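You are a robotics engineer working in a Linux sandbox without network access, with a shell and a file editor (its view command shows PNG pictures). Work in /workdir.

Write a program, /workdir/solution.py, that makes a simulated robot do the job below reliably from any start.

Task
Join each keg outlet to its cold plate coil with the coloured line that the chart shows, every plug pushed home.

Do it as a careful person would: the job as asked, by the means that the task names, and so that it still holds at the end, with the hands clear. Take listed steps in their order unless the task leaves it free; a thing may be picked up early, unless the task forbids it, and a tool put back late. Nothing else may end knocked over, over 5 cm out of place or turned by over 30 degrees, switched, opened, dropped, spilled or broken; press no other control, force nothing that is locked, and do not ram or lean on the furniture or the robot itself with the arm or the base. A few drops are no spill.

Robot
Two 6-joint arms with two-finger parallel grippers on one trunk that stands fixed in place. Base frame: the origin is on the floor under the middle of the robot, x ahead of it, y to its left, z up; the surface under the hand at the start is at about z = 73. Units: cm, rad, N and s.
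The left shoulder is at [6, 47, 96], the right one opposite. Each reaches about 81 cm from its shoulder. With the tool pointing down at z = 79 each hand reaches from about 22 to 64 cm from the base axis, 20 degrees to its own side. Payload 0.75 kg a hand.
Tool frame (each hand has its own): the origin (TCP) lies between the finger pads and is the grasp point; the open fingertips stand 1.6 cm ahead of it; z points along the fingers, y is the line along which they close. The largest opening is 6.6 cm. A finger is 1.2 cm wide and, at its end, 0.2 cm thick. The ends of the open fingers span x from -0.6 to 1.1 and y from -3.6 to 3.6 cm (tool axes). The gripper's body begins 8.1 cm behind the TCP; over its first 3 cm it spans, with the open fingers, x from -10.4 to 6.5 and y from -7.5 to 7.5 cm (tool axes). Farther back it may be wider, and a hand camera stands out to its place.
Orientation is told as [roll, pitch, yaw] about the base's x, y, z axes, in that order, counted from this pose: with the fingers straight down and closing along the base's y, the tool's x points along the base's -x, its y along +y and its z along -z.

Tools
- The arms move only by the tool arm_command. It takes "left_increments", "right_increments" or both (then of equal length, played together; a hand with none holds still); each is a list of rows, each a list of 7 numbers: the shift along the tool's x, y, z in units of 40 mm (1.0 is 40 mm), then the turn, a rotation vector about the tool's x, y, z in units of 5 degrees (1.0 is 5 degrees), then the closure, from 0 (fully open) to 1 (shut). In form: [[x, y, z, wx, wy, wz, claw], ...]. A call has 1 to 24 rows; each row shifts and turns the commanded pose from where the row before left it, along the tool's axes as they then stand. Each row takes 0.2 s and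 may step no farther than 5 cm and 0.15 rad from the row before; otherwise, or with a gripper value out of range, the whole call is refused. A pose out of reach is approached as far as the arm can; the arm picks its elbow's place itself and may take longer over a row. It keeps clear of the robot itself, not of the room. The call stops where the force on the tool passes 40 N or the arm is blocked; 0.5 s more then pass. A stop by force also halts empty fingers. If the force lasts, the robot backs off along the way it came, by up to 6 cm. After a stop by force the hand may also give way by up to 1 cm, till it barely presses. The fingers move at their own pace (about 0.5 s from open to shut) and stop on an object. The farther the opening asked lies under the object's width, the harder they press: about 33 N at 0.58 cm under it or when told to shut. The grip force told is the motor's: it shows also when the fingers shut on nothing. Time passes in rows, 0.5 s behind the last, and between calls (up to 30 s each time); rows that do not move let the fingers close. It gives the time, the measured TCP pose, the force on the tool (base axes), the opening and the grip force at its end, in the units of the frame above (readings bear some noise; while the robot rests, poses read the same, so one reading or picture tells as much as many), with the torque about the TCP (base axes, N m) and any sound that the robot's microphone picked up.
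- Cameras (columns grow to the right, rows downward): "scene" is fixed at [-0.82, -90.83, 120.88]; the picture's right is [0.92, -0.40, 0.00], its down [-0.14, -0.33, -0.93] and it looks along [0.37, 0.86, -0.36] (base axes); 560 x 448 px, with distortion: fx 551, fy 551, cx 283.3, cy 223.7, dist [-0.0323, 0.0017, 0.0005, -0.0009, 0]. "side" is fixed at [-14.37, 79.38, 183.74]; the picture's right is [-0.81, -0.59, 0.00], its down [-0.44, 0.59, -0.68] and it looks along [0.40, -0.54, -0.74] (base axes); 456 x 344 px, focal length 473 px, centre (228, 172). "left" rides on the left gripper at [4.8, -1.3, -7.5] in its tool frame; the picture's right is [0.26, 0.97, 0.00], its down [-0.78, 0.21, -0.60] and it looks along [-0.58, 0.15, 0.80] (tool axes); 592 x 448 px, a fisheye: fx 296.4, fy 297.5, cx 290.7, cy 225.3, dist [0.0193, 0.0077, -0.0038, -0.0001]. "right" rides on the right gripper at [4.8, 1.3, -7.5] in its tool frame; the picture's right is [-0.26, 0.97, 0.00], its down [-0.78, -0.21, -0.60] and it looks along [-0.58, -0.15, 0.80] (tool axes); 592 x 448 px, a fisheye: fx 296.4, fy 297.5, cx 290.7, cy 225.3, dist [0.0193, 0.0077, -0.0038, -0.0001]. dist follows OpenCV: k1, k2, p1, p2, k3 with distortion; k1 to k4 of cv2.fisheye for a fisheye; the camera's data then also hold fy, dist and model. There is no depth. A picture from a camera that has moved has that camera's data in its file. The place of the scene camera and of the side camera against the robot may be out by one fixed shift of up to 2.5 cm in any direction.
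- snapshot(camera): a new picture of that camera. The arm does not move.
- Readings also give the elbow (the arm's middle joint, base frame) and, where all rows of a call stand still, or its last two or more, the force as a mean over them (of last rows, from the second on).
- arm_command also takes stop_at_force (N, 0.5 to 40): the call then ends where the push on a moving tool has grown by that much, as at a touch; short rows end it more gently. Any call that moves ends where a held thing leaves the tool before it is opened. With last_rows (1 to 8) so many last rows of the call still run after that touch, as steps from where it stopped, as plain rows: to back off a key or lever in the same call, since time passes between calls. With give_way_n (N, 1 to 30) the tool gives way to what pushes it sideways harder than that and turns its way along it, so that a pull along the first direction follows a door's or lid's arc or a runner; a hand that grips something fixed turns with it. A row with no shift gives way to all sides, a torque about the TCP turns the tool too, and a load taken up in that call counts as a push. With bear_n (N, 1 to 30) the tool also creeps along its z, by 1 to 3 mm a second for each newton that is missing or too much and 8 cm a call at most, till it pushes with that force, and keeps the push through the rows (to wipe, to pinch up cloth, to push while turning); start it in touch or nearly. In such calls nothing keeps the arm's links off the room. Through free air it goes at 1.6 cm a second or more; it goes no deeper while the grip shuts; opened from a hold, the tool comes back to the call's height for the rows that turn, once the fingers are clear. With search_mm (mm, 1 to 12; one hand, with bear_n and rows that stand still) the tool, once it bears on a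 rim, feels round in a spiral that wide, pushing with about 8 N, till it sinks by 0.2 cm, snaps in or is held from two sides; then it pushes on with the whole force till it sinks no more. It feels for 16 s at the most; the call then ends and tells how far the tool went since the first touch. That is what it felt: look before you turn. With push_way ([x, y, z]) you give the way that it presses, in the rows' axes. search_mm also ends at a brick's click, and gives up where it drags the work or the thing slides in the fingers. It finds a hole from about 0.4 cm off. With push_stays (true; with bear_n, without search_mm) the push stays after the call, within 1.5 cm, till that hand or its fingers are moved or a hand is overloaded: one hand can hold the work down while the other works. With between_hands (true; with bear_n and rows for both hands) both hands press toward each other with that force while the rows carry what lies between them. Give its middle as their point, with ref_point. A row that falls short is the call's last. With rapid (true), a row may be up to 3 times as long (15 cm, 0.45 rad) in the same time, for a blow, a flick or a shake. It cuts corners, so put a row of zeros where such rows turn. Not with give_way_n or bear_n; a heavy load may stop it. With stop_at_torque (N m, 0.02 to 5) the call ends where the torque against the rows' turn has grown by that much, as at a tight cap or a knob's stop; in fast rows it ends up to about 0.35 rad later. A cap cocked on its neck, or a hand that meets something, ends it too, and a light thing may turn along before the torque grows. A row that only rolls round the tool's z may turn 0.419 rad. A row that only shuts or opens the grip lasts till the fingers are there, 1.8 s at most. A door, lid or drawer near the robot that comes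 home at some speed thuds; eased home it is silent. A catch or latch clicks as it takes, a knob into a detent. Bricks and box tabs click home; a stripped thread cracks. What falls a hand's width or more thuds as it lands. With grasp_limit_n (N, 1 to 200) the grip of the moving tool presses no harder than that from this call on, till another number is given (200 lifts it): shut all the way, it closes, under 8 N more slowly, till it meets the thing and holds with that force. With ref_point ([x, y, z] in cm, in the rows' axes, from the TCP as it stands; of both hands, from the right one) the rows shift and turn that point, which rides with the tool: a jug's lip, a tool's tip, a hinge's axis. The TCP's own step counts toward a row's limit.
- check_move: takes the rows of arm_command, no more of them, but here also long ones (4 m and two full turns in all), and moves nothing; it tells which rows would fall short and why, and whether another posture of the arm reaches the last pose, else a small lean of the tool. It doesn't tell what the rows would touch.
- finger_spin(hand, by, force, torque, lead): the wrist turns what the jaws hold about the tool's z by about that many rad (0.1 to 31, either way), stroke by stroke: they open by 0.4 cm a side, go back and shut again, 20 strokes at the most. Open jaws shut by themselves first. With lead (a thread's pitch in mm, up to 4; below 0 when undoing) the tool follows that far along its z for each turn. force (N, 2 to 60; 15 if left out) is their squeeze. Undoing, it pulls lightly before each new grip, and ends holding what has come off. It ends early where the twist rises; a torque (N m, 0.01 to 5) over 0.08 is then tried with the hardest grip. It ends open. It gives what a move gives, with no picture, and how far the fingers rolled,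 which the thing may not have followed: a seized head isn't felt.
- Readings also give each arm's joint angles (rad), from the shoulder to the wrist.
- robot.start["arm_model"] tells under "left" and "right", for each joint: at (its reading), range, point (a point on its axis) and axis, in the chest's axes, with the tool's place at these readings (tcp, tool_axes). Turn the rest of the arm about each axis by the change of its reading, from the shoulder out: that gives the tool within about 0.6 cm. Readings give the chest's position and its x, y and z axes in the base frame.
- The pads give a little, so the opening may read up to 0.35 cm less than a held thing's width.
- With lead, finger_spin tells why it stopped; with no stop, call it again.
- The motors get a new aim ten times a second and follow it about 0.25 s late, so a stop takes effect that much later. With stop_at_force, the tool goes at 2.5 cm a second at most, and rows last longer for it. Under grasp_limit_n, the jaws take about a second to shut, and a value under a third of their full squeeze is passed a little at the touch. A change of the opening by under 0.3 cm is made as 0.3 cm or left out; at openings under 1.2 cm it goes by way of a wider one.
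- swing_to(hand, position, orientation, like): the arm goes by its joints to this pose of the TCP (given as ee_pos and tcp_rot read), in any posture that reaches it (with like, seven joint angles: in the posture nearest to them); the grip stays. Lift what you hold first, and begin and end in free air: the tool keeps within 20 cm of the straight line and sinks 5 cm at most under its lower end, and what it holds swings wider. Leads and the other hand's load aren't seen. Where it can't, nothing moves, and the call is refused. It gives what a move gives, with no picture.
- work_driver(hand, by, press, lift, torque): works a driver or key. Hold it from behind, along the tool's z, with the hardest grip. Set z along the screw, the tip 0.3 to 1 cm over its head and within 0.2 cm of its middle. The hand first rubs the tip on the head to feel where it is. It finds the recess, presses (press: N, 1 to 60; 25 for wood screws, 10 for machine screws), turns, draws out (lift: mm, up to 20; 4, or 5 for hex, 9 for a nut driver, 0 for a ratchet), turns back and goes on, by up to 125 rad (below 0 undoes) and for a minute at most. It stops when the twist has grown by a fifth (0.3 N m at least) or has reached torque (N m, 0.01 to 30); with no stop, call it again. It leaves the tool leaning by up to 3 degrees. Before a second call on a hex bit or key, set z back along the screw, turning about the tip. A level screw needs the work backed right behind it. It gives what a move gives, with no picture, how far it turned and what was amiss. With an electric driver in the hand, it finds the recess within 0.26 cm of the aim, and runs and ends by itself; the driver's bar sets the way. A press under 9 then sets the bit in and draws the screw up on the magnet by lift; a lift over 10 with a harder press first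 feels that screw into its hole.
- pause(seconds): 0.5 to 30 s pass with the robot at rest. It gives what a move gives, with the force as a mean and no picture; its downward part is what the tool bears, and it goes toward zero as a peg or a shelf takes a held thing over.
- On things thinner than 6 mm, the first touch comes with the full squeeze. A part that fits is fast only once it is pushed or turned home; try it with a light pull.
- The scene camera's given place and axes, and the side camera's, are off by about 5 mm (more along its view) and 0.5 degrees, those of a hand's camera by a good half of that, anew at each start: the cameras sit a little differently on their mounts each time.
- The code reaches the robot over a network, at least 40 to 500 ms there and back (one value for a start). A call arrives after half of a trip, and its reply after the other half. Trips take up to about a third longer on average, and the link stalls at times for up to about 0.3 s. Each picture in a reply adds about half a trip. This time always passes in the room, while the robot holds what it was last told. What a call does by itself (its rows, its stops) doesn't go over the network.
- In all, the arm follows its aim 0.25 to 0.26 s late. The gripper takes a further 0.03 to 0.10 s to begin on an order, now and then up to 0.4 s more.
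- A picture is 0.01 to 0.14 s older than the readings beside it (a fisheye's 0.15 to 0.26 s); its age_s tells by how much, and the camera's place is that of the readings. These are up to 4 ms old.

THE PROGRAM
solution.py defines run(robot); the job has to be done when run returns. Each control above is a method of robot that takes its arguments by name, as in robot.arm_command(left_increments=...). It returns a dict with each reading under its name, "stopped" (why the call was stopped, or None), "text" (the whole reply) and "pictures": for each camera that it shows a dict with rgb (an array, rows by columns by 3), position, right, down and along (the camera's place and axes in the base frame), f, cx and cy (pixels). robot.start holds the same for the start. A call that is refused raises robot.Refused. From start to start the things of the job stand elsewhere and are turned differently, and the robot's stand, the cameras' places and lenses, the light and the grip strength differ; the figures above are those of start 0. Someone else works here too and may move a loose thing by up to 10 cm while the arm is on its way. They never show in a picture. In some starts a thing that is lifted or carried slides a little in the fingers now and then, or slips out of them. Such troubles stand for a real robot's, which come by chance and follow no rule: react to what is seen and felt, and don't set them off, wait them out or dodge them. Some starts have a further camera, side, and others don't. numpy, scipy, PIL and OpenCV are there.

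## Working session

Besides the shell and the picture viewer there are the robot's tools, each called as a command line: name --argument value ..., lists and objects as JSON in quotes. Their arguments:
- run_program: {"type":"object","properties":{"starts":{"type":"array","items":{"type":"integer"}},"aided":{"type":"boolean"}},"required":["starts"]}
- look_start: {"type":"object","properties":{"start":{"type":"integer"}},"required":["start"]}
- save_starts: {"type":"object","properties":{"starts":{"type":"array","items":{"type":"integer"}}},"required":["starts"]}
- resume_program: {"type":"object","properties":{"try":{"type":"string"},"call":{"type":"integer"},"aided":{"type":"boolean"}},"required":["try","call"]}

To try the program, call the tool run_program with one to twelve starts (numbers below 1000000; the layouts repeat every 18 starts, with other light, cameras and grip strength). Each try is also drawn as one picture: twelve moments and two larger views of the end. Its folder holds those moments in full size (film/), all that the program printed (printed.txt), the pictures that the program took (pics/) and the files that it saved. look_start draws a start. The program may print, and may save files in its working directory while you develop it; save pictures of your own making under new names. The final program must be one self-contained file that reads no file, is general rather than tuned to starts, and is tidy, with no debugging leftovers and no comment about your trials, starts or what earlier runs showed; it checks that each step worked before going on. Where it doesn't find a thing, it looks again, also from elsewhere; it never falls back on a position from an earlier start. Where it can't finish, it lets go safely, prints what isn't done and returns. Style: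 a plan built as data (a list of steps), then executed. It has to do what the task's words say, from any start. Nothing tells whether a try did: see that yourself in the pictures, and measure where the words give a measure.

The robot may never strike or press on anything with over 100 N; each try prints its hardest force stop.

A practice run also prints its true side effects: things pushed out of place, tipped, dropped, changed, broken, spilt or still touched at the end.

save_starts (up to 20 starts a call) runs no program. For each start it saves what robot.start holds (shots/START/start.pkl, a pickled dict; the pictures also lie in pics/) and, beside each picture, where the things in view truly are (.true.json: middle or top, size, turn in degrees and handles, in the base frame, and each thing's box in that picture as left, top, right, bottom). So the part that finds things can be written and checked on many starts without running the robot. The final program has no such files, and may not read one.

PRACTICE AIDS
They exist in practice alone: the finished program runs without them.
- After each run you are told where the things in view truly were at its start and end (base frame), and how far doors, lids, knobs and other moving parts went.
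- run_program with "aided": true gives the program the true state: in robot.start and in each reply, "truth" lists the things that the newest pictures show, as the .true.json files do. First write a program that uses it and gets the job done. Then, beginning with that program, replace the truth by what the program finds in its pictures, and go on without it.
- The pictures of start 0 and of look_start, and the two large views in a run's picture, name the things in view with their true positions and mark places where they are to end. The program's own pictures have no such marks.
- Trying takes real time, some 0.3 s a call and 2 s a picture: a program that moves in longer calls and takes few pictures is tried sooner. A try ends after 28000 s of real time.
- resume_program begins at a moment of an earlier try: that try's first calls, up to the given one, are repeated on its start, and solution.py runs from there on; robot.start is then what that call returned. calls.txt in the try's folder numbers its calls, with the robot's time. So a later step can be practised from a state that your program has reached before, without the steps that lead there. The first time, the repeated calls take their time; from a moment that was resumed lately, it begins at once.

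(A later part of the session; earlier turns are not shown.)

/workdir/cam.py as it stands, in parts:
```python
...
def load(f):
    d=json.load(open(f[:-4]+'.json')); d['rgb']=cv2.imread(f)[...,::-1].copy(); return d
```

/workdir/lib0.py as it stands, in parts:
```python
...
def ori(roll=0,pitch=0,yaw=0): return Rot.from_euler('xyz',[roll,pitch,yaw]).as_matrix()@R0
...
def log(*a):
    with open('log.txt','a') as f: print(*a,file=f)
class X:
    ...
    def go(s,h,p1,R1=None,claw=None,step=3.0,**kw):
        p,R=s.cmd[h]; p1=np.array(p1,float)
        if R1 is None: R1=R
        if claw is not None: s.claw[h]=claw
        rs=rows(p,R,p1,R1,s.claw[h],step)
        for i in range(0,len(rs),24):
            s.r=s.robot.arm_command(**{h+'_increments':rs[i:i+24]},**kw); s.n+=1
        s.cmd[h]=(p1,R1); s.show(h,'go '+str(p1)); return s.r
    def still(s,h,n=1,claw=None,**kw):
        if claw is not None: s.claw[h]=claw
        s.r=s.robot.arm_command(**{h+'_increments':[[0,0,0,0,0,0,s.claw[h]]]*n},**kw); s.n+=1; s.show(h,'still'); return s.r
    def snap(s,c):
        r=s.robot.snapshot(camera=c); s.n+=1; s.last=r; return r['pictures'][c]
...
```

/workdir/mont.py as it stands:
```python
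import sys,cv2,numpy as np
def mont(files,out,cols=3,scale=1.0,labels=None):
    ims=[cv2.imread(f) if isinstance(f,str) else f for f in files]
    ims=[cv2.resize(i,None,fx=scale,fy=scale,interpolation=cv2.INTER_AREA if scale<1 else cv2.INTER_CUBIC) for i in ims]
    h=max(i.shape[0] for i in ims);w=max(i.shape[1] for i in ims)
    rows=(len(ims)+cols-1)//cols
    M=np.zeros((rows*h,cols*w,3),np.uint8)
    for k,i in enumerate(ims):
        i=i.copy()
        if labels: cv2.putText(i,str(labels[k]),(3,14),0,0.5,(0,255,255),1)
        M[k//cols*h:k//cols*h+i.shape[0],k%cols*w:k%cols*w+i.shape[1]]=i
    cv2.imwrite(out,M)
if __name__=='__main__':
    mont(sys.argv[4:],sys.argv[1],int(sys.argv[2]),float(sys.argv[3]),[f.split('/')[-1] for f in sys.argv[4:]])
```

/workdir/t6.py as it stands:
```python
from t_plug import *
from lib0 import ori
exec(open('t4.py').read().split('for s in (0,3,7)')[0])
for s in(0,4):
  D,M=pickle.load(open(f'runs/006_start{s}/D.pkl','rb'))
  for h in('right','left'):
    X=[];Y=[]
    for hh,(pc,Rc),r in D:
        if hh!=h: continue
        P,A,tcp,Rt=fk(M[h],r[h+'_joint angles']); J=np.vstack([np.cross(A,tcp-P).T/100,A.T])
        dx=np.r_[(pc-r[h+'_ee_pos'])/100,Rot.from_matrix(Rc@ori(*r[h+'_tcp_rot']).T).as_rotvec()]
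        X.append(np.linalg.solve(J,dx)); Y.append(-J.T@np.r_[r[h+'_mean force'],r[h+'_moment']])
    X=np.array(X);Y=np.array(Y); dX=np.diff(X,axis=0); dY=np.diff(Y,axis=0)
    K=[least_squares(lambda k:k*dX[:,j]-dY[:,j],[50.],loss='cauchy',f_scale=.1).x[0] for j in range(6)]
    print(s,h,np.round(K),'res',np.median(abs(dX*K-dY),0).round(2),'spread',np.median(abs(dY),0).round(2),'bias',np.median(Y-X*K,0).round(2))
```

run_program --starts '[4]'

```text
start 4: the program ran to its end; ended at 173 s after 96 calls; force stops 2, the hardest at 40 N; side effects: none; picture: runs/007_start4/film.png
truly, at the start (base frame, cm): green beer line middle [34.9, -7.6, 73.4]; green line plug middle [35.2, 22.8, 73.8], turned -120.0 degrees; green line plug middle [35.2, -38.0, 73.8], turned 180.0 degrees; orange beer line middle [32.4, 2.0, 73.6]; orange line plug middle [38.0, 31.9, 73.9], turned -31.0 degrees; orange line plug middle [26.6, -27.9, 73.8], turned 170.0 degrees; black beer line middle [47.5, -1.6, 73.4]; black line plug middle [48.8, 28.8, 73.8], turned -3.0 degrees; black line plug middle [46.1, -32.0, 73.8], turned 177.0 degrees; yellow beer line middle [28.9, 0.0, 73.4]; yellow line plug middle [28.3, 30.3, 73.8], turned 155.0 degrees; yellow line plug middle [31.0, -30.4, 73.8], turned 1.0 degrees; blue beer line middle [41.1, -4.0, 73.4]; blue line plug middle [40.4, 26.4, 73.8], turned -178.0 degrees; blue line plug middle [41.8, -34.4, 73.8], turned -179.0 degrees
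truly, at the end (base frame, cm): green beer line middle [34.9, -7.6, 73.4]; green line plug middle [35.2, 22.8, 73.8], turned -120.0 degrees; green line plug middle [35.2, -38.0, 73.8], turned 180.0 degrees; orange beer line middle [32.4, 2.0, 73.6]; orange line plug middle [38.0, 31.9, 73.9], turned -31.0 degrees; orange line plug middle [26.6, -27.9, 73.8], turned 170.0 degrees; black beer line middle [47.5, -1.6, 73.4]; black line plug middle [48.8, 28.8, 73.8], turned -3.0 degrees; black line plug middle [46.1, -32.0, 73.8], turned 177.0 degrees; yellow beer line middle [28.9, 0.0, 73.4]; yellow line plug middle [28.3, 30.3, 73.8], turned 155.0 degrees; yellow line plug middle [31.0, -30.4, 73.8], turned 1.0 degrees; blue beer line middle [41.1, -4.0, 73.4]; blue line plug middle [40.4, 26.4, 73.8], turned -178.0 degrees; blue line plug middle [41.8, -34.4, 73.8], turned -179.0 degrees; line fittings carton middle [81.0, -51.0, 77.5], turned -94.0 degrees
```

```bash
cd /workdir; sed -i 's/for s in(0,4)/for s in(4,)/; s/006_start/007_start/' t6.py; python3 t6.py; grep -n stopped runs/007_start4/log.txt | cut -c1-250; sed -n 4,24p runs/007_start4/log.txt | cut -c1-120
```

```text
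4 right [ 64.  80. 116.   2.  99.   0.] res [0.17 1.57 0.65 0.13 0.95 0.05] spread [0.52 1.26 1.8  0.13 1.12 0.05] bias [ 0.21  4.46  0.23  0.09  0.12 -0.01]
4 left [ 46. -18. 121.   2. -61.  -1.] res [0.16 0.42 0.62 0.03 0.5  0.02] spread [0.15 0.64 1.31 0.04 0.69 0.02] bias [ 0.08  0.76  1.49  0.05 -1.63  0.  ]
3:3 go [ 46. -50.  73.] 8.4 [46.11, -49.62, 74.69] [0.017, -0.18, -0.007] F [0.9, 0.0, 3.1] w 0.0 22.8 [] ["stopped in row 13 (right hand): the force on the tool changed by as much as was asked; the commanded pose now lies on the row's line, as far a
35:35 still 62.5 [46.28, -49.65, 74.68] [0.028, -0.166, -0.012] F [1.0, 0.0, 0.1] w 0.0 0.2 [] ['stops so far: 1, the hardest at 40 N', 'stopped in row 2 (right hand): the force on the tool passed its limit at 40 N (the readings are from after the st
51:51 go [46. 50. 73.] 94.8 [46.09, 49.63, 74.73] [-0.021, -0.175, 0.007] F [-3.9, -1.0, 6.9] w 0.0 23.9 [] ['stops so far: 1, the hardest at 40 N', "stopped in row 13 (left hand): the force on the tool changed by as much as was asked; the commanded 
53:53 still 98.7 [46.19, 49.59, 74.72] [-0.024, -0.162, 0.007] F [-0.9, -0.3, 1.8] w 0.0 0.1 [] ['stops so far: 2, the hardest at 40 N', 'stopped in row 4 (left hand): the force on the tool passed its limit at 40 N (the readings are from after the st
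4 go [ 46.192 -50.322  73.415] 10.6 [46.16, -49.67, 74.61] [0.007, -0.176, 0.002] F [-15.8, 2.2, 30.0] w 0.0 23.2 [] []
5 still 12.2 [46.16, -49.67, 74.6] [0.007, -0.176, 0.002] F [-17.6, 2.6, 31.1] w 0.0 22.1 [] []
6 go [ 46.149 -49.679  73.716] 13.9 [46.14, -49.7, 74.61] [0.023, -0.173, -0.021] F [-12.4, -2.3, 25.5] w 0.0 22.9 [] []
7 still 15.6 [46.14, -49.7, 74.61] [0.024, -0.171, -0.023] F [-11.5, -1.9, 21.5] w 0.0 22.1 [] []
8 go [ 46.5   -50.653  73.828] 17.5 [46.17, -49.71, 74.6] [0.012, -0.162, -0.005] F [-16.7, 1.7, 26.2] w 0.0 23.2 [] []
9 still 19.1 [46.18, -49.72, 74.6] [0.012, -0.162, -0.005] F [-17.7, 3.4, 27.2] w 0.0 23.0 [] []
10 go [ 45.72  -50.108  73.407] 21.1 [46.18, -49.67, 74.6] [0.005, -0.178, -0.002] F [-14.3, 2.5, 31.7] w 0.0 23.1 [] []
11 still 22.7 [46.18, -49.66, 74.6] [0.005, -0.178, -0.002] F [-14.0, 1.3, 32.1] w 0.0 23.0 [] []
12 go [ 46.162 -50.163  73.988] 24.2 [46.11, -49.68, 74.62] [0.029, -0.174, 0.002] F [-8.9, 0.5, 16.1] w 0.0 22.6 [] []
13 still 25.9 [46.11, -49.69, 74.62] [0.031, -0.175, 0.0] F [-9.2, 1.3, 16.4] w 0.0 23.1 [] []
14 go [ 46.264 -50.156  73.471] 27.4 [46.15, -49.71, 74.59] [0.025, -0.175, -0.009] F [-18.3, 1.4, 30.9] w 0.0 22.7 [] [
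15 still 29.1 [46.15, -49.71, 74.58] [0.025, -0.175, -0.009] F [-17.6, 1.6, 32.1] w 0.0 22.7 [] []
16 go [ 45.98  -49.455  73.95 ] 30.8 [46.16, -49.65, 74.63] [0.011, -0.178, -0.016] F [-6.6, -1.8, 19.0] w 0.0 22.5 [] [
17 still 32.5 [46.16, -49.65, 74.64] [0.011, -0.178, -0.016] F [-6.6, -2.7, 17.2] w 0.0 22.7 [] []
18 go [ 46.132 -50.227  73.625] 34.2 [46.14, -49.67, 74.6] [0.023, -0.185, -0.005] F [-15.2, 0.2, 29.0] w 0.0 22.9 [] []
19 still 35.9 [46.14, -49.67, 74.59] [0.023, -0.185, -0.005] F [-15.6, 0.0, 31.7] w 0.0 23.2 [] []
20 go [ 45.418 -49.534  73.862] 37.8 [46.14, -49.62, 74.66] [0.009, -0.187, -0.021] F [-0.7, -1.5, 15.1] w 0.0 23.0 [] [
21 still 39.5 [46.14, -49.62, 74.66] [0.008, -0.189, -0.021] F [-0.2, -1.0, 12.8] w 0.0 22.6 [] []
22 go [ 45.771 -50.49   73.66 ] 41.4 [46.11, -49.66, 74.62] [0.028, -0.192, -0.019] F [-9.6, 1.5, 22.8] w 0.0 22.4 [] []
23 still 43.1 [46.11, -49.66, 74.62] [0.028, -0.194, -0.019] F [-9.0, 2.1, 23.2] w 0.0 22.5 [] []
24 go [ 45.866 -50.422  73.444] 44.2 [46.12, -49.65, 74.61] [0.021, -0.194, -0.007] F [-12.0, 3.1, 27.6] w 0.0 22.8 [] [
```

```bash
cd /workdir; cat >> t6.py <<'E'
    if h=='right':
        for a,b in list(zip(X,Y))[:15]: print(a.round(4),b.round(2))
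        print([least_squares(lambda k:k[0]*X[:15,j]+k[1]-Y[:15,j],[50.,0]).x.round(1) for j in range(6)])
        print(J.round(2))
E
python3 t6.py;  sed -n 32,36p runs/007_start4/log.txt | cut -c1-120;  sed -n 50,55p runs/007_start4/log.txt | cut -c1-120
```

```text
4 right [ 64.  80. 116.   2.  99.   0.] res [0.17 1.57 0.65 0.13 0.95 0.05] spread [0.52 1.26 1.8  0.13 1.12 0.05] bias [ 0.21  4.46  0.23  0.09  0.12 -0.01]
[-0.007  0.037 -0.013 -0.045 -0.015  0.021] [-0.33  8.39 -1.73 -0.09 -2.7  -0.04]
[ 0.006  0.026 -0.006 -0.024 -0.015  0.022] [ 0.91  6.24 -0.93  0.29 -1.77  0.06]
[-0.013  0.028 -0.015 -0.041 -0.016  0.016] [-0.65  6.82 -2.6  -0.23 -2.95 -0.09]
[-0.005  0.027  0.009 -0.034 -0.03   0.017] [-0.13  9.95  0.1  -0.09 -2.05 -0.06]
[-0.004  0.02  -0.009 -0.036 -0.008  0.027] [ 0.07  4.65 -0.65  0.05 -1.28  0.01]
[-0.002  0.034 -0.008 -0.037 -0.027  0.029] [ 0.05  8.68 -1.99  0.03 -3.   -0.01]
[ 0.012  0.017  0.003 -0.037 -0.016  0.035] [ 0.99  5.43  0.43  0.24 -0.9   0.04]
[-0.01   0.028 -0.005 -0.016 -0.022 -0.002] [ 0.02  8.42 -1.25  0.04 -2.47  0.01]
[ 0.009  0.015  0.009 -0.045  0.     0.041] [0.82 5.58 2.94 0.15 0.49 0.  ]
[-0.013  0.024  0.001 -0.039 -0.016  0.018] [-0.54  7.22  0.49 -0.12 -1.26  0.  ]
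[-0.012  0.032 -0.003 -0.036 -0.018  0.011] [-0.53  7.83 -0.51 -0.21 -1.89 -0.09]
[ 0.011  0.024  0.004 -0.036 -0.007  0.028] [ 0.98  7.42  1.28  0.17 -0.77 -0.02]
[ 0.012  0.027 -0.005 -0.032 -0.007  0.025] [ 1.22  6.15  0.23  0.28 -1.    0.03]
[-0.     0.028 -0.015 -0.036 -0.019  0.023] [ 0.28  6.84 -2.51  0.07 -2.84 -0.03]
[ 0.003  0.019  0.003 -0.022 -0.016  0.011] [ 0.78  6.89  0.16  0.2  -1.28  0.04]
[array([66.7,  0.3]), array([160.8,   2.9]), array([161.9,   0.1]), array([8.3, 0.3]), array([96.1, -0.2]), array([ 1.1, -0. ])]
[[ 0.04 -0.21 -0.44  0.01 -0.19 -0.  ]
 [ 0.4   0.02  0.05  0.08  0.03 -0.  ]
 [-0.   -0.4  -0.2   0.   -0.03 -0.  ]
 [ 0.    0.11  0.11  0.56  0.16  0.18]
 [ 0.    0.99  0.99 -0.06  0.99  0.01]
 [ 1.    0.   -0.   -0.83  0.04 -0.98]]
4 left [ 46. -18. 121.   2. -61.  -1.] res [0.16 0.42 0.62 0.03 0.5  0.02] spread [0.15 0.64 1.31 0.04 0.69 0.02] bias [ 0.08  0.76  1.49  0.05 -1.63  0.  ]
32 go [ 45.881 -49.672  73.817] 57.9 [46.15, -49.63, 74.6] [0.024, -0.192, -0.007] F [-9.3, -2.1, 23.1] w 0.0 23.1 [] []
33 still 59.6 [46.14, -49.63, 74.61] [0.024, -0.194, -0.007] F [-9.1, -2.5, 23.1] w 0.0 23.1 [] []
34 go [ 46.598 -49.345  73.399] 61.3 [46.21, -49.72, 74.56] [0.028, -0.162, -0.011] F [-20.9, -1.4, 33.0] w 0.0 22.7 [] 
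35 still 62.5 [46.28, -49.65, 74.68] [0.028, -0.166, -0.012] F [1.0, 0.0, 0.1] w 0.0 0.2 [] ['stops so far: 1, the harde
36 go [ 45.508 -49.338  73.924] 64.4 [45.15, -49.59, 74.68] [0.028, -0.166, -0.021] F [3.1, -0.9, -0.8] w 0.0 0.0 [] ['s
50 go [46. 50. 80.] 91.3 [46.06, 49.69, 80.12] [-0.017, -0.174, 0.007] F [1.1, 0.1, 0.6] w 0.0 23.5 [] ['stops so far: 1
51 go [46. 50. 73.] 94.8 [46.09, 49.63, 74.73] [-0.021, -0.175, 0.007] F [-3.9, -1.0, 6.9] w 0.0 23.9 [] ['stops so far:
52 go [46.434 50.085 73.603] 96.7 [46.17, 49.65, 74.64] [-0.021, -0.164, 0.007] F [-21.8, -1.2, 32.7] w 0.0 23.1 [] ['st
53 still 98.7 [46.19, 49.59, 74.72] [-0.024, -0.162, 0.007] F [-0.9, -0.3, 1.8] w 0.0 0.1 [] ['stops so far: 2, the hard
54 go [46.643 49.817 73.762] 100.0 [46.17, 49.56, 74.72] [-0.018, -0.16, 0.0] F [-0.8, -0.3, -0.7] w 0.0 0.0 [] ['stops 
55 still 101.6 [46.17, 49.52, 74.75] [-0.018, -0.16, 0.0] F [-1.0, 0.2, -0.6] w 0.0 0.0 [] ['stops so far: 2, the hardes
```

```bash
cd /workdir; cat >> lib0.py <<'E'
def unit(v): v=np.asarray(v,float); return v/np.linalg.norm(v,axis=-1,keepdims=True)
def fk(m,q):
    R=np.eye(3); t=np.zeros(3); P=[];A=[]
    for j in range(7):
        if j==2: continue
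        a=R@unit(m['axis'][j]); p=R@m['point'][j]+t; P.append(p);A.append(a)
        D=Rot.from_rotvec(a*(q[j]-m['at'][j])).as_matrix(); R=D@R; t=D@(t-p)+p
    return np.array(P)+[0,0,96],np.array(A),R@m['tcp']+t+[0,0,96],R@np.array(m['tool_axes']).T
E
python3 - <<'E'
from lib0 import *
m=pickle.load(open('shots/0/start.pkl','rb'))['arm_model']['right']
P,A,tcp,Rt=fk(m,[0.511, 0.663, 0.0, 1.539, -0.12, 0.798, 0.661]); J=np.vstack([np.cross(A,tcp-P).T/100,A.T]); print(J)
for K in([67,230,250,70,140,10],[67,160,160,10,100,10]):
  C=J@np.diag(1/np.array(K))@J.T
  print((C[:,:3]*100).round(3)); print(C[:,:3]@[17.6,6.3,-4.2]*100)
E
cat lib0.py - > solution.py <<'E'
def run(robot):
    x=X(robot); h='right'; d=np.radians
    R=ori(pitch=d(-10),yaw=d(-4)); x.cmd[h]=(np.array([50.2,-24.2,78.3]),R); x.claw[h]=1
    x.go(h,x.cmd[h][0]+[0.5,0,0])
    x.still(h,24,bear_n=20,search_mm=3,push_way=[float(v) for v in R.T@[1,0,0]])
    x.snap(h); x.snap('left'); x.still(h,2)
E
```

```text
[[-0.231 -0.152 -0.326 -0.078 -0.164  0.   ]
 [ 0.447 -0.085 -0.183  0.119 -0.111 -0.   ]
 [ 0.    -0.503 -0.271 -0.014 -0.027  0.   ]
 [ 0.    -0.489 -0.489  0.704 -0.547  0.168]
 [ 0.     0.872  0.872  0.395  0.831 -0.004]
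 [ 1.     0.     0.    -0.59  -0.097 -0.986]]
[[ 0.16  -0.125  0.073]
 [-0.125  0.343  0.038]
 [ 0.073  0.038  0.14 ]
 [ 0.081  0.217  0.157]
 [-0.313 -0.095 -0.309]
 [-0.267  0.575  0.014]]
[ 1.722 -0.192  0.943  2.14  -4.805 -1.139]
[[ 0.248 -0.183  0.118]
 [-0.183  0.477  0.044]
 [ 0.118  0.044  0.206]
 [-0.315  0.979  0.154]
 [-0.706  0.231 -0.499]
 [ 0.133 -0.023  0.085]]
[ 2.721 -0.408  1.494 -0.026 -8.871  1.842]
```

resume_program --try "005_start0" --call 18 --aided true

```text
start 0: the program ran to its end; ended at 26 s after 5 calls; force stops 0; side effects: black beer line b is still touched; picture: runs/008_start0/film.png
truly, at the start (base frame, cm): green beer line middle [34.9, -8.5, 73.4]; green line plug middle [40.8, 21.1, 73.8], turned -23.0 degrees; green line plug middle [34.3, -38.8, 73.8], turned 180.0 degrees; orange beer line middle [30.6, 2.2, 73.5]; orange line plug middle [34.3, 32.3, 73.8], turned 178.0 degrees; orange line plug middle [22.9, -27.1, 73.8], turned -21.0 degrees; black beer line middle [48.7, 3.4, 73.4]; black line plug middle [54.9, 33.1, 73.8], turned 173.0 degrees; black line plug middle [44.2, -26.5, 73.8], turned 174.0 degrees; yellow beer line middle [29.8, -6.3, 73.4]; yellow line plug middle [29.8, 24.0, 73.9], turned -158.0 degrees; yellow line plug middle [31.9, -36.5, 73.9], turned -27.0 degrees; blue beer line middle [51.0, -13.6, 73.5]; blue line plug middle [45.0, 15.5, 73.8], turned -143.0 degrees; blue line plug middle [51.2, -43.9, 73.8], turned -1.0 degrees; line chart middle [77.6, 24.3, 86.3], turned -86.0 degrees
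truly, at the end (base frame, cm): green beer line middle [34.9, -8.5, 73.4]; green line plug middle [40.8, 21.1, 73.8], turned -23.0 degrees; green line plug middle [34.3, -38.8, 73.8], turned 180.0 degrees; orange beer line middle [30.6, 2.2, 73.5]; orange line plug middle [34.3, 32.3, 73.8], turned 178.0 degrees; orange line plug middle [22.9, -27.1, 73.8], turned -21.0 degrees; black beer line middle [45.6, -1.6, 74.2]; black line plug middle [54.1, 26.8, 73.8], turned -21.0 degrees; black line plug middle [51.8, -24.5, 77.5], turned -82.0 degrees; yellow beer line middle [29.8, -6.3, 73.4]; yellow line plug middle [29.8, 24.0, 73.9], turned -158.0 degrees; yellow line plug middle [31.9, -36.5, 73.9], turned -27.0 degrees; blue beer line middle [49.9, -13.7, 73.5]; blue line plug middle [44.3, 15.9, 73.9], turned -133.0 degrees; blue line plug middle [51.1, -44.0, 73.8], turned -1.0 degrees; line fittings carton middle [81.0, -51.0, 77.5], turned -94.0 degrees
```

```bash
cd /workdir; cat runs/008_start0/log.txt; python3 -c "
from mont import *
import glob
F=sorted(f for f in glob.glob('runs/008_start0/pics/*.png') if '/000' not in f)[-2:]
g=lambda i:(255*(i/255.)**.7).astype(np.uint8)
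mont([g(cv2.imread(f))[100:330,170:400] for f in F],'v/a.png',2,2.5)
"
```

```text
1 go [ 50.7 -24.2  78.3] 20.5 [50.39, -23.92, 78.53] [0.007, -0.169, -0.073] F [-2.2, -1.7, 0.7] w 1.46 32.8 [([50.7, -24.4, 77.5], 88)] []
2 still 24.8 [51.62, -24.06, 78.52] [-0.014, -0.124, -0.047] F [-1.0, 0.2, -3.2] w 1.46 33.2 [([51.8, -24.5, 77.5], 90)] ['the right tool went since the first touch: [0.92, -0.11, -0.05]', 'stopped in row 19 (right hand): it sank and bears again, or is held from two sides; the commanded pose is now the measured one']
5 still 25.9 [51.63, -24.06, 78.52] [-0.014, -0.124, -0.047] F [-1.5, -0.2, -3.0] w 1.46 33.2 [([51.8, -24.5, 77.5], 90)] []
```

View /workdir/v/a.png

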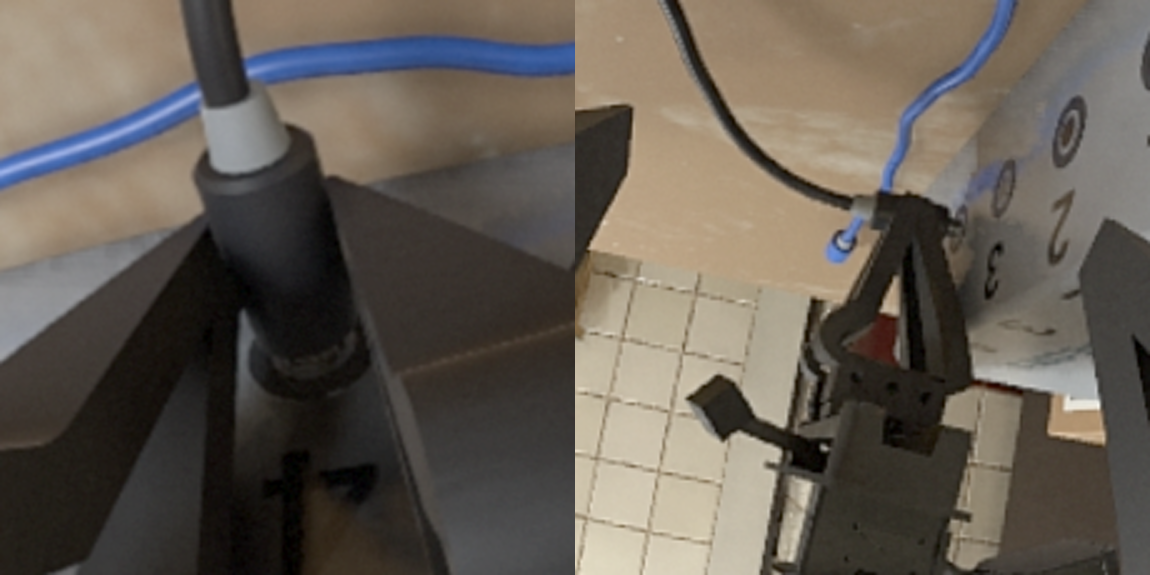

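```bash
cd /workdir; cat > t7.py <<'E'
from lib0 import *
d=np.radians
for s in (0,3,7):
    D=pickle.load(open(f'runs/004_start{s}/log.pkl','rb')); prev={}; out={'left':[],'right':[]}
    for L in D['log']:
        h=L['h']; sg=1 if h=='left' else -1; yb=12 if sg>0 else -15; t=L['tag']; r=L['r']
        if t.startswith('hover'):
            c=[np.array(T['centre']) for T in L['truth'] if T['name']==t[6:] and T['centre'][1]*sg>0][0]; cmd=(c+[0,0,11],ori(yaw=sg*np.pi/2))
        else: cmd={'over':([28,sg*26,106],ori(pitch=d(-15))),'over90':([38,sg*24,102],ori(yaw=sg*np.pi/2)),'box':([42,yb,92],ori(pitch=d(-45))),'chart':([46,22,106],ori(pitch=d(-60))),'box0':([44,yb,90],ori())}[t]
        q=np.array(r[h+'_joint angles']); P,A,tcp,Rt=fk(D['model'][h],q); J=np.vstack([np.cross(A,tcp-P).T,A.T])
        dq=np.linalg.solve(J,np.r_[np.array(cmd[0])-r[h+'_ee_pos'],Rot.from_matrix(cmd[1]@ori(*r[h+'_tcp_rot']).T).as_rotvec()])
        if h in prev: out[h].append((dq,np.sign(np.delete(q-prev[h],2))))
        prev[h]=q
    for h,o in out.items():
        dq=np.array([a for a,b in o]); sg=np.array([b for a,b in o])
        f=[np.linalg.lstsq(np.c_[sg[:,j],np.ones(len(sg))],dq[:,j],rcond=None)[0] for j in range(6)]; f=np.array(f)
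        print(s,h[0],'band',(f[:,0]*1000).round(1),'bias',(f[:,1]*1000).round(1),'res',(np.std(dq-sg*f[:,0]-f[:,1],0)*1000).round(1))
E
python3 t7.py
```

```text
0 l band [ 2.5 12.1 10.8  3.4  5.7  3.4] bias [-1.8  1.  -3.4 -2.3 -1.1  0.6] res [1.5 3.1 3.9 3.1 5.  2.1]
0 r band [ 0.4  7.2 10.6  1.2  3.5  0.7] bias [ 0.2 -0.4  0.1 -9.6  3.6  6.1] res [2.7 2.6 2.5 5.5 3.8 3.8]
3 l band [ 2.1 10.7 11.3  2.3  5.8  2.1] bias [-0.7  2.7 -7.3 -4.3  6.2  0.6] res [1.6 2.9 2.4 4.5 5.  4. ]
3 r band [3.3 9.  7.4 6.3 3.  0.9] bias [ 1.1 -0.5  1.8 -8.9 -0.1  5.1] res [1.  1.2 2.  5.6 2.2 2.8]
7 l band [2.7 6.2 5.6 1.9 3.3 2.5] bias [-2.9  0.8 -0.8  3.1 -3.1 -3.1] res [2.7 9.7 7.6 5.1 3.6 3.2]
7 r band [ 1.   9.5  8.  -1.   0.3  0.5] bias [ 2.7  2.4 -7.3 -5.5  8.4  2.9] res [1.9 3.2 6.2 6.2 5.4 6. ]
```

```bash
cd /workdir; ls; cat cam.py lib0.py; cat mont.py
```

```text
cam.py
lib0.py
mont.py
pics
runs
shots
solution.py
start0
t2.py
t3.py
t4.py
t5.py
t6.py
t7.py
t_col.py
t_fing.py
t_plug.py
t_ring.py
v
import numpy as np, cv2, json
from scipy.spatial.transform import Rotation as Rot
np.set_printoptions(precision=3, suppress=True, linewidth=160)
class Cam:
    def __init__(s,d):
        s.p=np.array(d['position'],float)
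        M=np.array([d['right'],d['down'],d['along']],float).T
        u,_,vt=np.linalg.svd(M); s.R=u@vt
        s.f=np.array([d['f'],d.get('fy',d['f'])]); s.c=np.array([d['cx'],d['cy']])
        s.k=np.array(d.get('dist',[0]*5),float); s.fish=d.get('model')=='fisheye'
        s.rgb=d.get('rgb')
    def pc(s,X):
        X=np.asarray(X,float)
        if s.fish:
            r=np.hypot(X[...,0],X[...,1]); t=np.arctan2(r,X[...,2]); k=s.k
            td=t*(1+k[0]*t**2+k[1]*t**4+k[2]*t**6+k[3]*t**8)
            return X[...,:2]*(td/np.maximum(r,1e-9))[...,None]*s.f+s.c
        x=X[...,0]/X[...,2];y=X[...,1]/X[...,2];r2=x*x+y*y;k=s.k
        g=1+k[0]*r2+k[1]*r2**2+k[4]*r2**3
        return np.stack([x*g+2*k[2]*x*y+k[3]*(r2+2*x*x),y*g+k[2]*(r2+2*y*y)+2*k[3]*x*y],-1)*s.f+s.c
    def proj(s,P): return s.pc((np.asarray(P,float)-s.p)@s.R)
    def rayc(s,uv):
        q=(np.asarray(uv,float)-s.c)/s.f
        if s.fish:
            td=np.maximum(np.linalg.norm(q,axis=-1),1e-9);t=td.copy();k=s.k
            for _ in range(8): t=td/(1+k[0]*t**2+k[1]*t**4+k[2]*t**6+k[3]*t**8)
            return np.concatenate([q*(np.sin(t)/td)[...,None],np.cos(t)[...,None]],-1)
        x=q.copy()
        for _ in range(8):
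            x=x+q-(s.pc(np.concatenate([x,np.ones_like(x[...,:1])],-1))-s.c)/s.f
        d=np.concatenate([x,np.ones_like(x[...,:1])],-1); return d/np.linalg.norm(d,axis=-1,keepdims=True)
    def ray(s,uv): return s.rayc(uv)@s.R.T
    def onz(s,uv,z):
        d=s.ray(uv); return s.p+d*((z-s.p[2])/d[...,2])[...,None]
def load(f):
    d=json.load(open(f[:-4]+'.json')); d['rgb']=cv2.imread(f)[...,::-1].copy(); return d
import numpy as np, cv2, time, pickle
from scipy.spatial.transform import Rotation as Rot
np.set_printoptions(precision=3, suppress=True, linewidth=160)
R0=np.diag([-1.,1,-1])
def ori(roll=0,pitch=0,yaw=0): return Rot.from_euler('xyz',[roll,pitch,yaw]).as_matrix()@R0
def pose(r,h): return np.array(r[h+'_ee_pos'],float), ori(*r[h+'_tcp_rot'])
def rows(p,R,p1,R1,claw,step=3.0,turn=0.12):
    rv=Rot.from_matrix(R.T@R1).as_rotvec()
    n=max(1,int(np.ceil(max(np.linalg.norm(p1-p)/step,np.linalg.norm(rv)/turn))))
    out=[];Rk=R.copy();dR=Rot.from_rotvec(rv/n).as_matrix()
    for k in range(n):
        out.append([float(v) for v in list(Rk.T@(p1-p)/n/4)+list(np.degrees(rv/n)/5)+[claw]])
        Rk=Rk@dR
    return out
def log(*a):
    with open('log.txt','a') as f: print(*a,file=f)
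class X:
    def __init__(s,robot):
        s.robot=robot; s.r=robot.start
        s.cmd={h:pose(robot.start,h) for h in('left','right')}; s.claw={'left':0,'right':0}; s.n=0; s.watch='black line plug'
    def show(s,h,tag):
        r=s.r
        P=[t for t in r.get('truth',[]) if t['name']==s.watch]
        P=[(t['centre'],t['tilt']) for t in P if np.linalg.norm(np.array(t['centre'])-r[h+'_ee_pos'])<6]
        log(s.n,tag,r['time_s'],r[h+'_ee_pos'],r[h+'_tcp_rot'],'F',r[h+'_contact_force'],'w',r[h+'_grip_width'],r[h+'_grip_force'],P,[l for l in r['text'].split('\n') if not l.startswith(('left_','right_','chest','time_s','left joints','right joints'))])
    def go(s,h,p1,R1=None,claw=None,step=3.0,**kw):
        p,R=s.cmd[h]; p1=np.array(p1,float)
        if R1 is None: R1=R
        if claw is not None: s.claw[h]=claw
        rs=rows(p,R,p1,R1,s.claw[h],step)
        for i in range(0,len(rs),24):
            s.r=s.robot.arm_command(**{h+'_increments':rs[i:i+24]},**kw); s.n+=1
        s.cmd[h]=(p1,R1); s.show(h,'go '+str(p1)); return s.r
    def still(s,h,n=1,claw=None,**kw):
        if claw is not None: s.claw[h]=claw
        s.r=s.robot.arm_command(**{h+'_increments':[[0,0,0,0,0,0,s.claw[h]]]*n},**kw); s.n+=1; s.show(h,'still'); return s.r
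    def snap(s,c):
        r=s.robot.snapshot(camera=c); s.n+=1; s.last=r; return r['pictures'][c]
    def truth(s,name):
        for t in s.last['truth']:
            if t['name']==name: print('   truth',t)
def unit(v): v=np.asarray(v,float); return v/np.linalg.norm(v,axis=-1,keepdims=True)
def fk(m,q):
    R=np.eye(3); t=np.zeros(3); P=[];A=[]
    for j in range(7):
        if j==2: continue
        a=R@unit(m['axis'][j]); p=R@m['point'][j]+t; P.append(p);A.append(a)
        D=Rot.from_rotvec(a*(q[j]-m['at'][j])).as_matrix(); R=D@R; t=D@(t-p)+p
    return np.array(P)+[0,0,96],np.array(A),R@m['tcp']+t+[0,0,96],R@np.array(m['tool_axes']).T
import sys,cv2,numpy as np
def mont(files,out,cols=3,scale=1.0,labels=None):
    ims=[cv2.imread(f) if isinstance(f,str) else f for f in files]
    ims=[cv2.resize(i,None,fx=scale,fy=scale,interpolation=cv2.INTER_AREA if scale<1 else cv2.INTER_CUBIC) for i in ims]
    h=max(i.shape[0] for i in ims);w=max(i.shape[1] for i in ims)
    rows=(len(ims)+cols-1)//cols
    M=np.zeros((rows*h,cols*w,3),np.uint8)
    for k,i in enumerate(ims):
        i=i.copy()
        if labels: cv2.putText(i,str(labels[k]),(3,14),0,0.5,(0,255,255),1)
        M[k//cols*h:k//cols*h+i.shape[0],k%cols*w:k%cols*w+i.shape[1]]=i
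    cv2.imwrite(out,M)
if __name__=='__main__':
    mont(sys.argv[4:],sys.argv[1],int(sys.argv[2]),float(sys.argv[3]),[f.split('/')[-1] for f in sys.argv[4:]])
```

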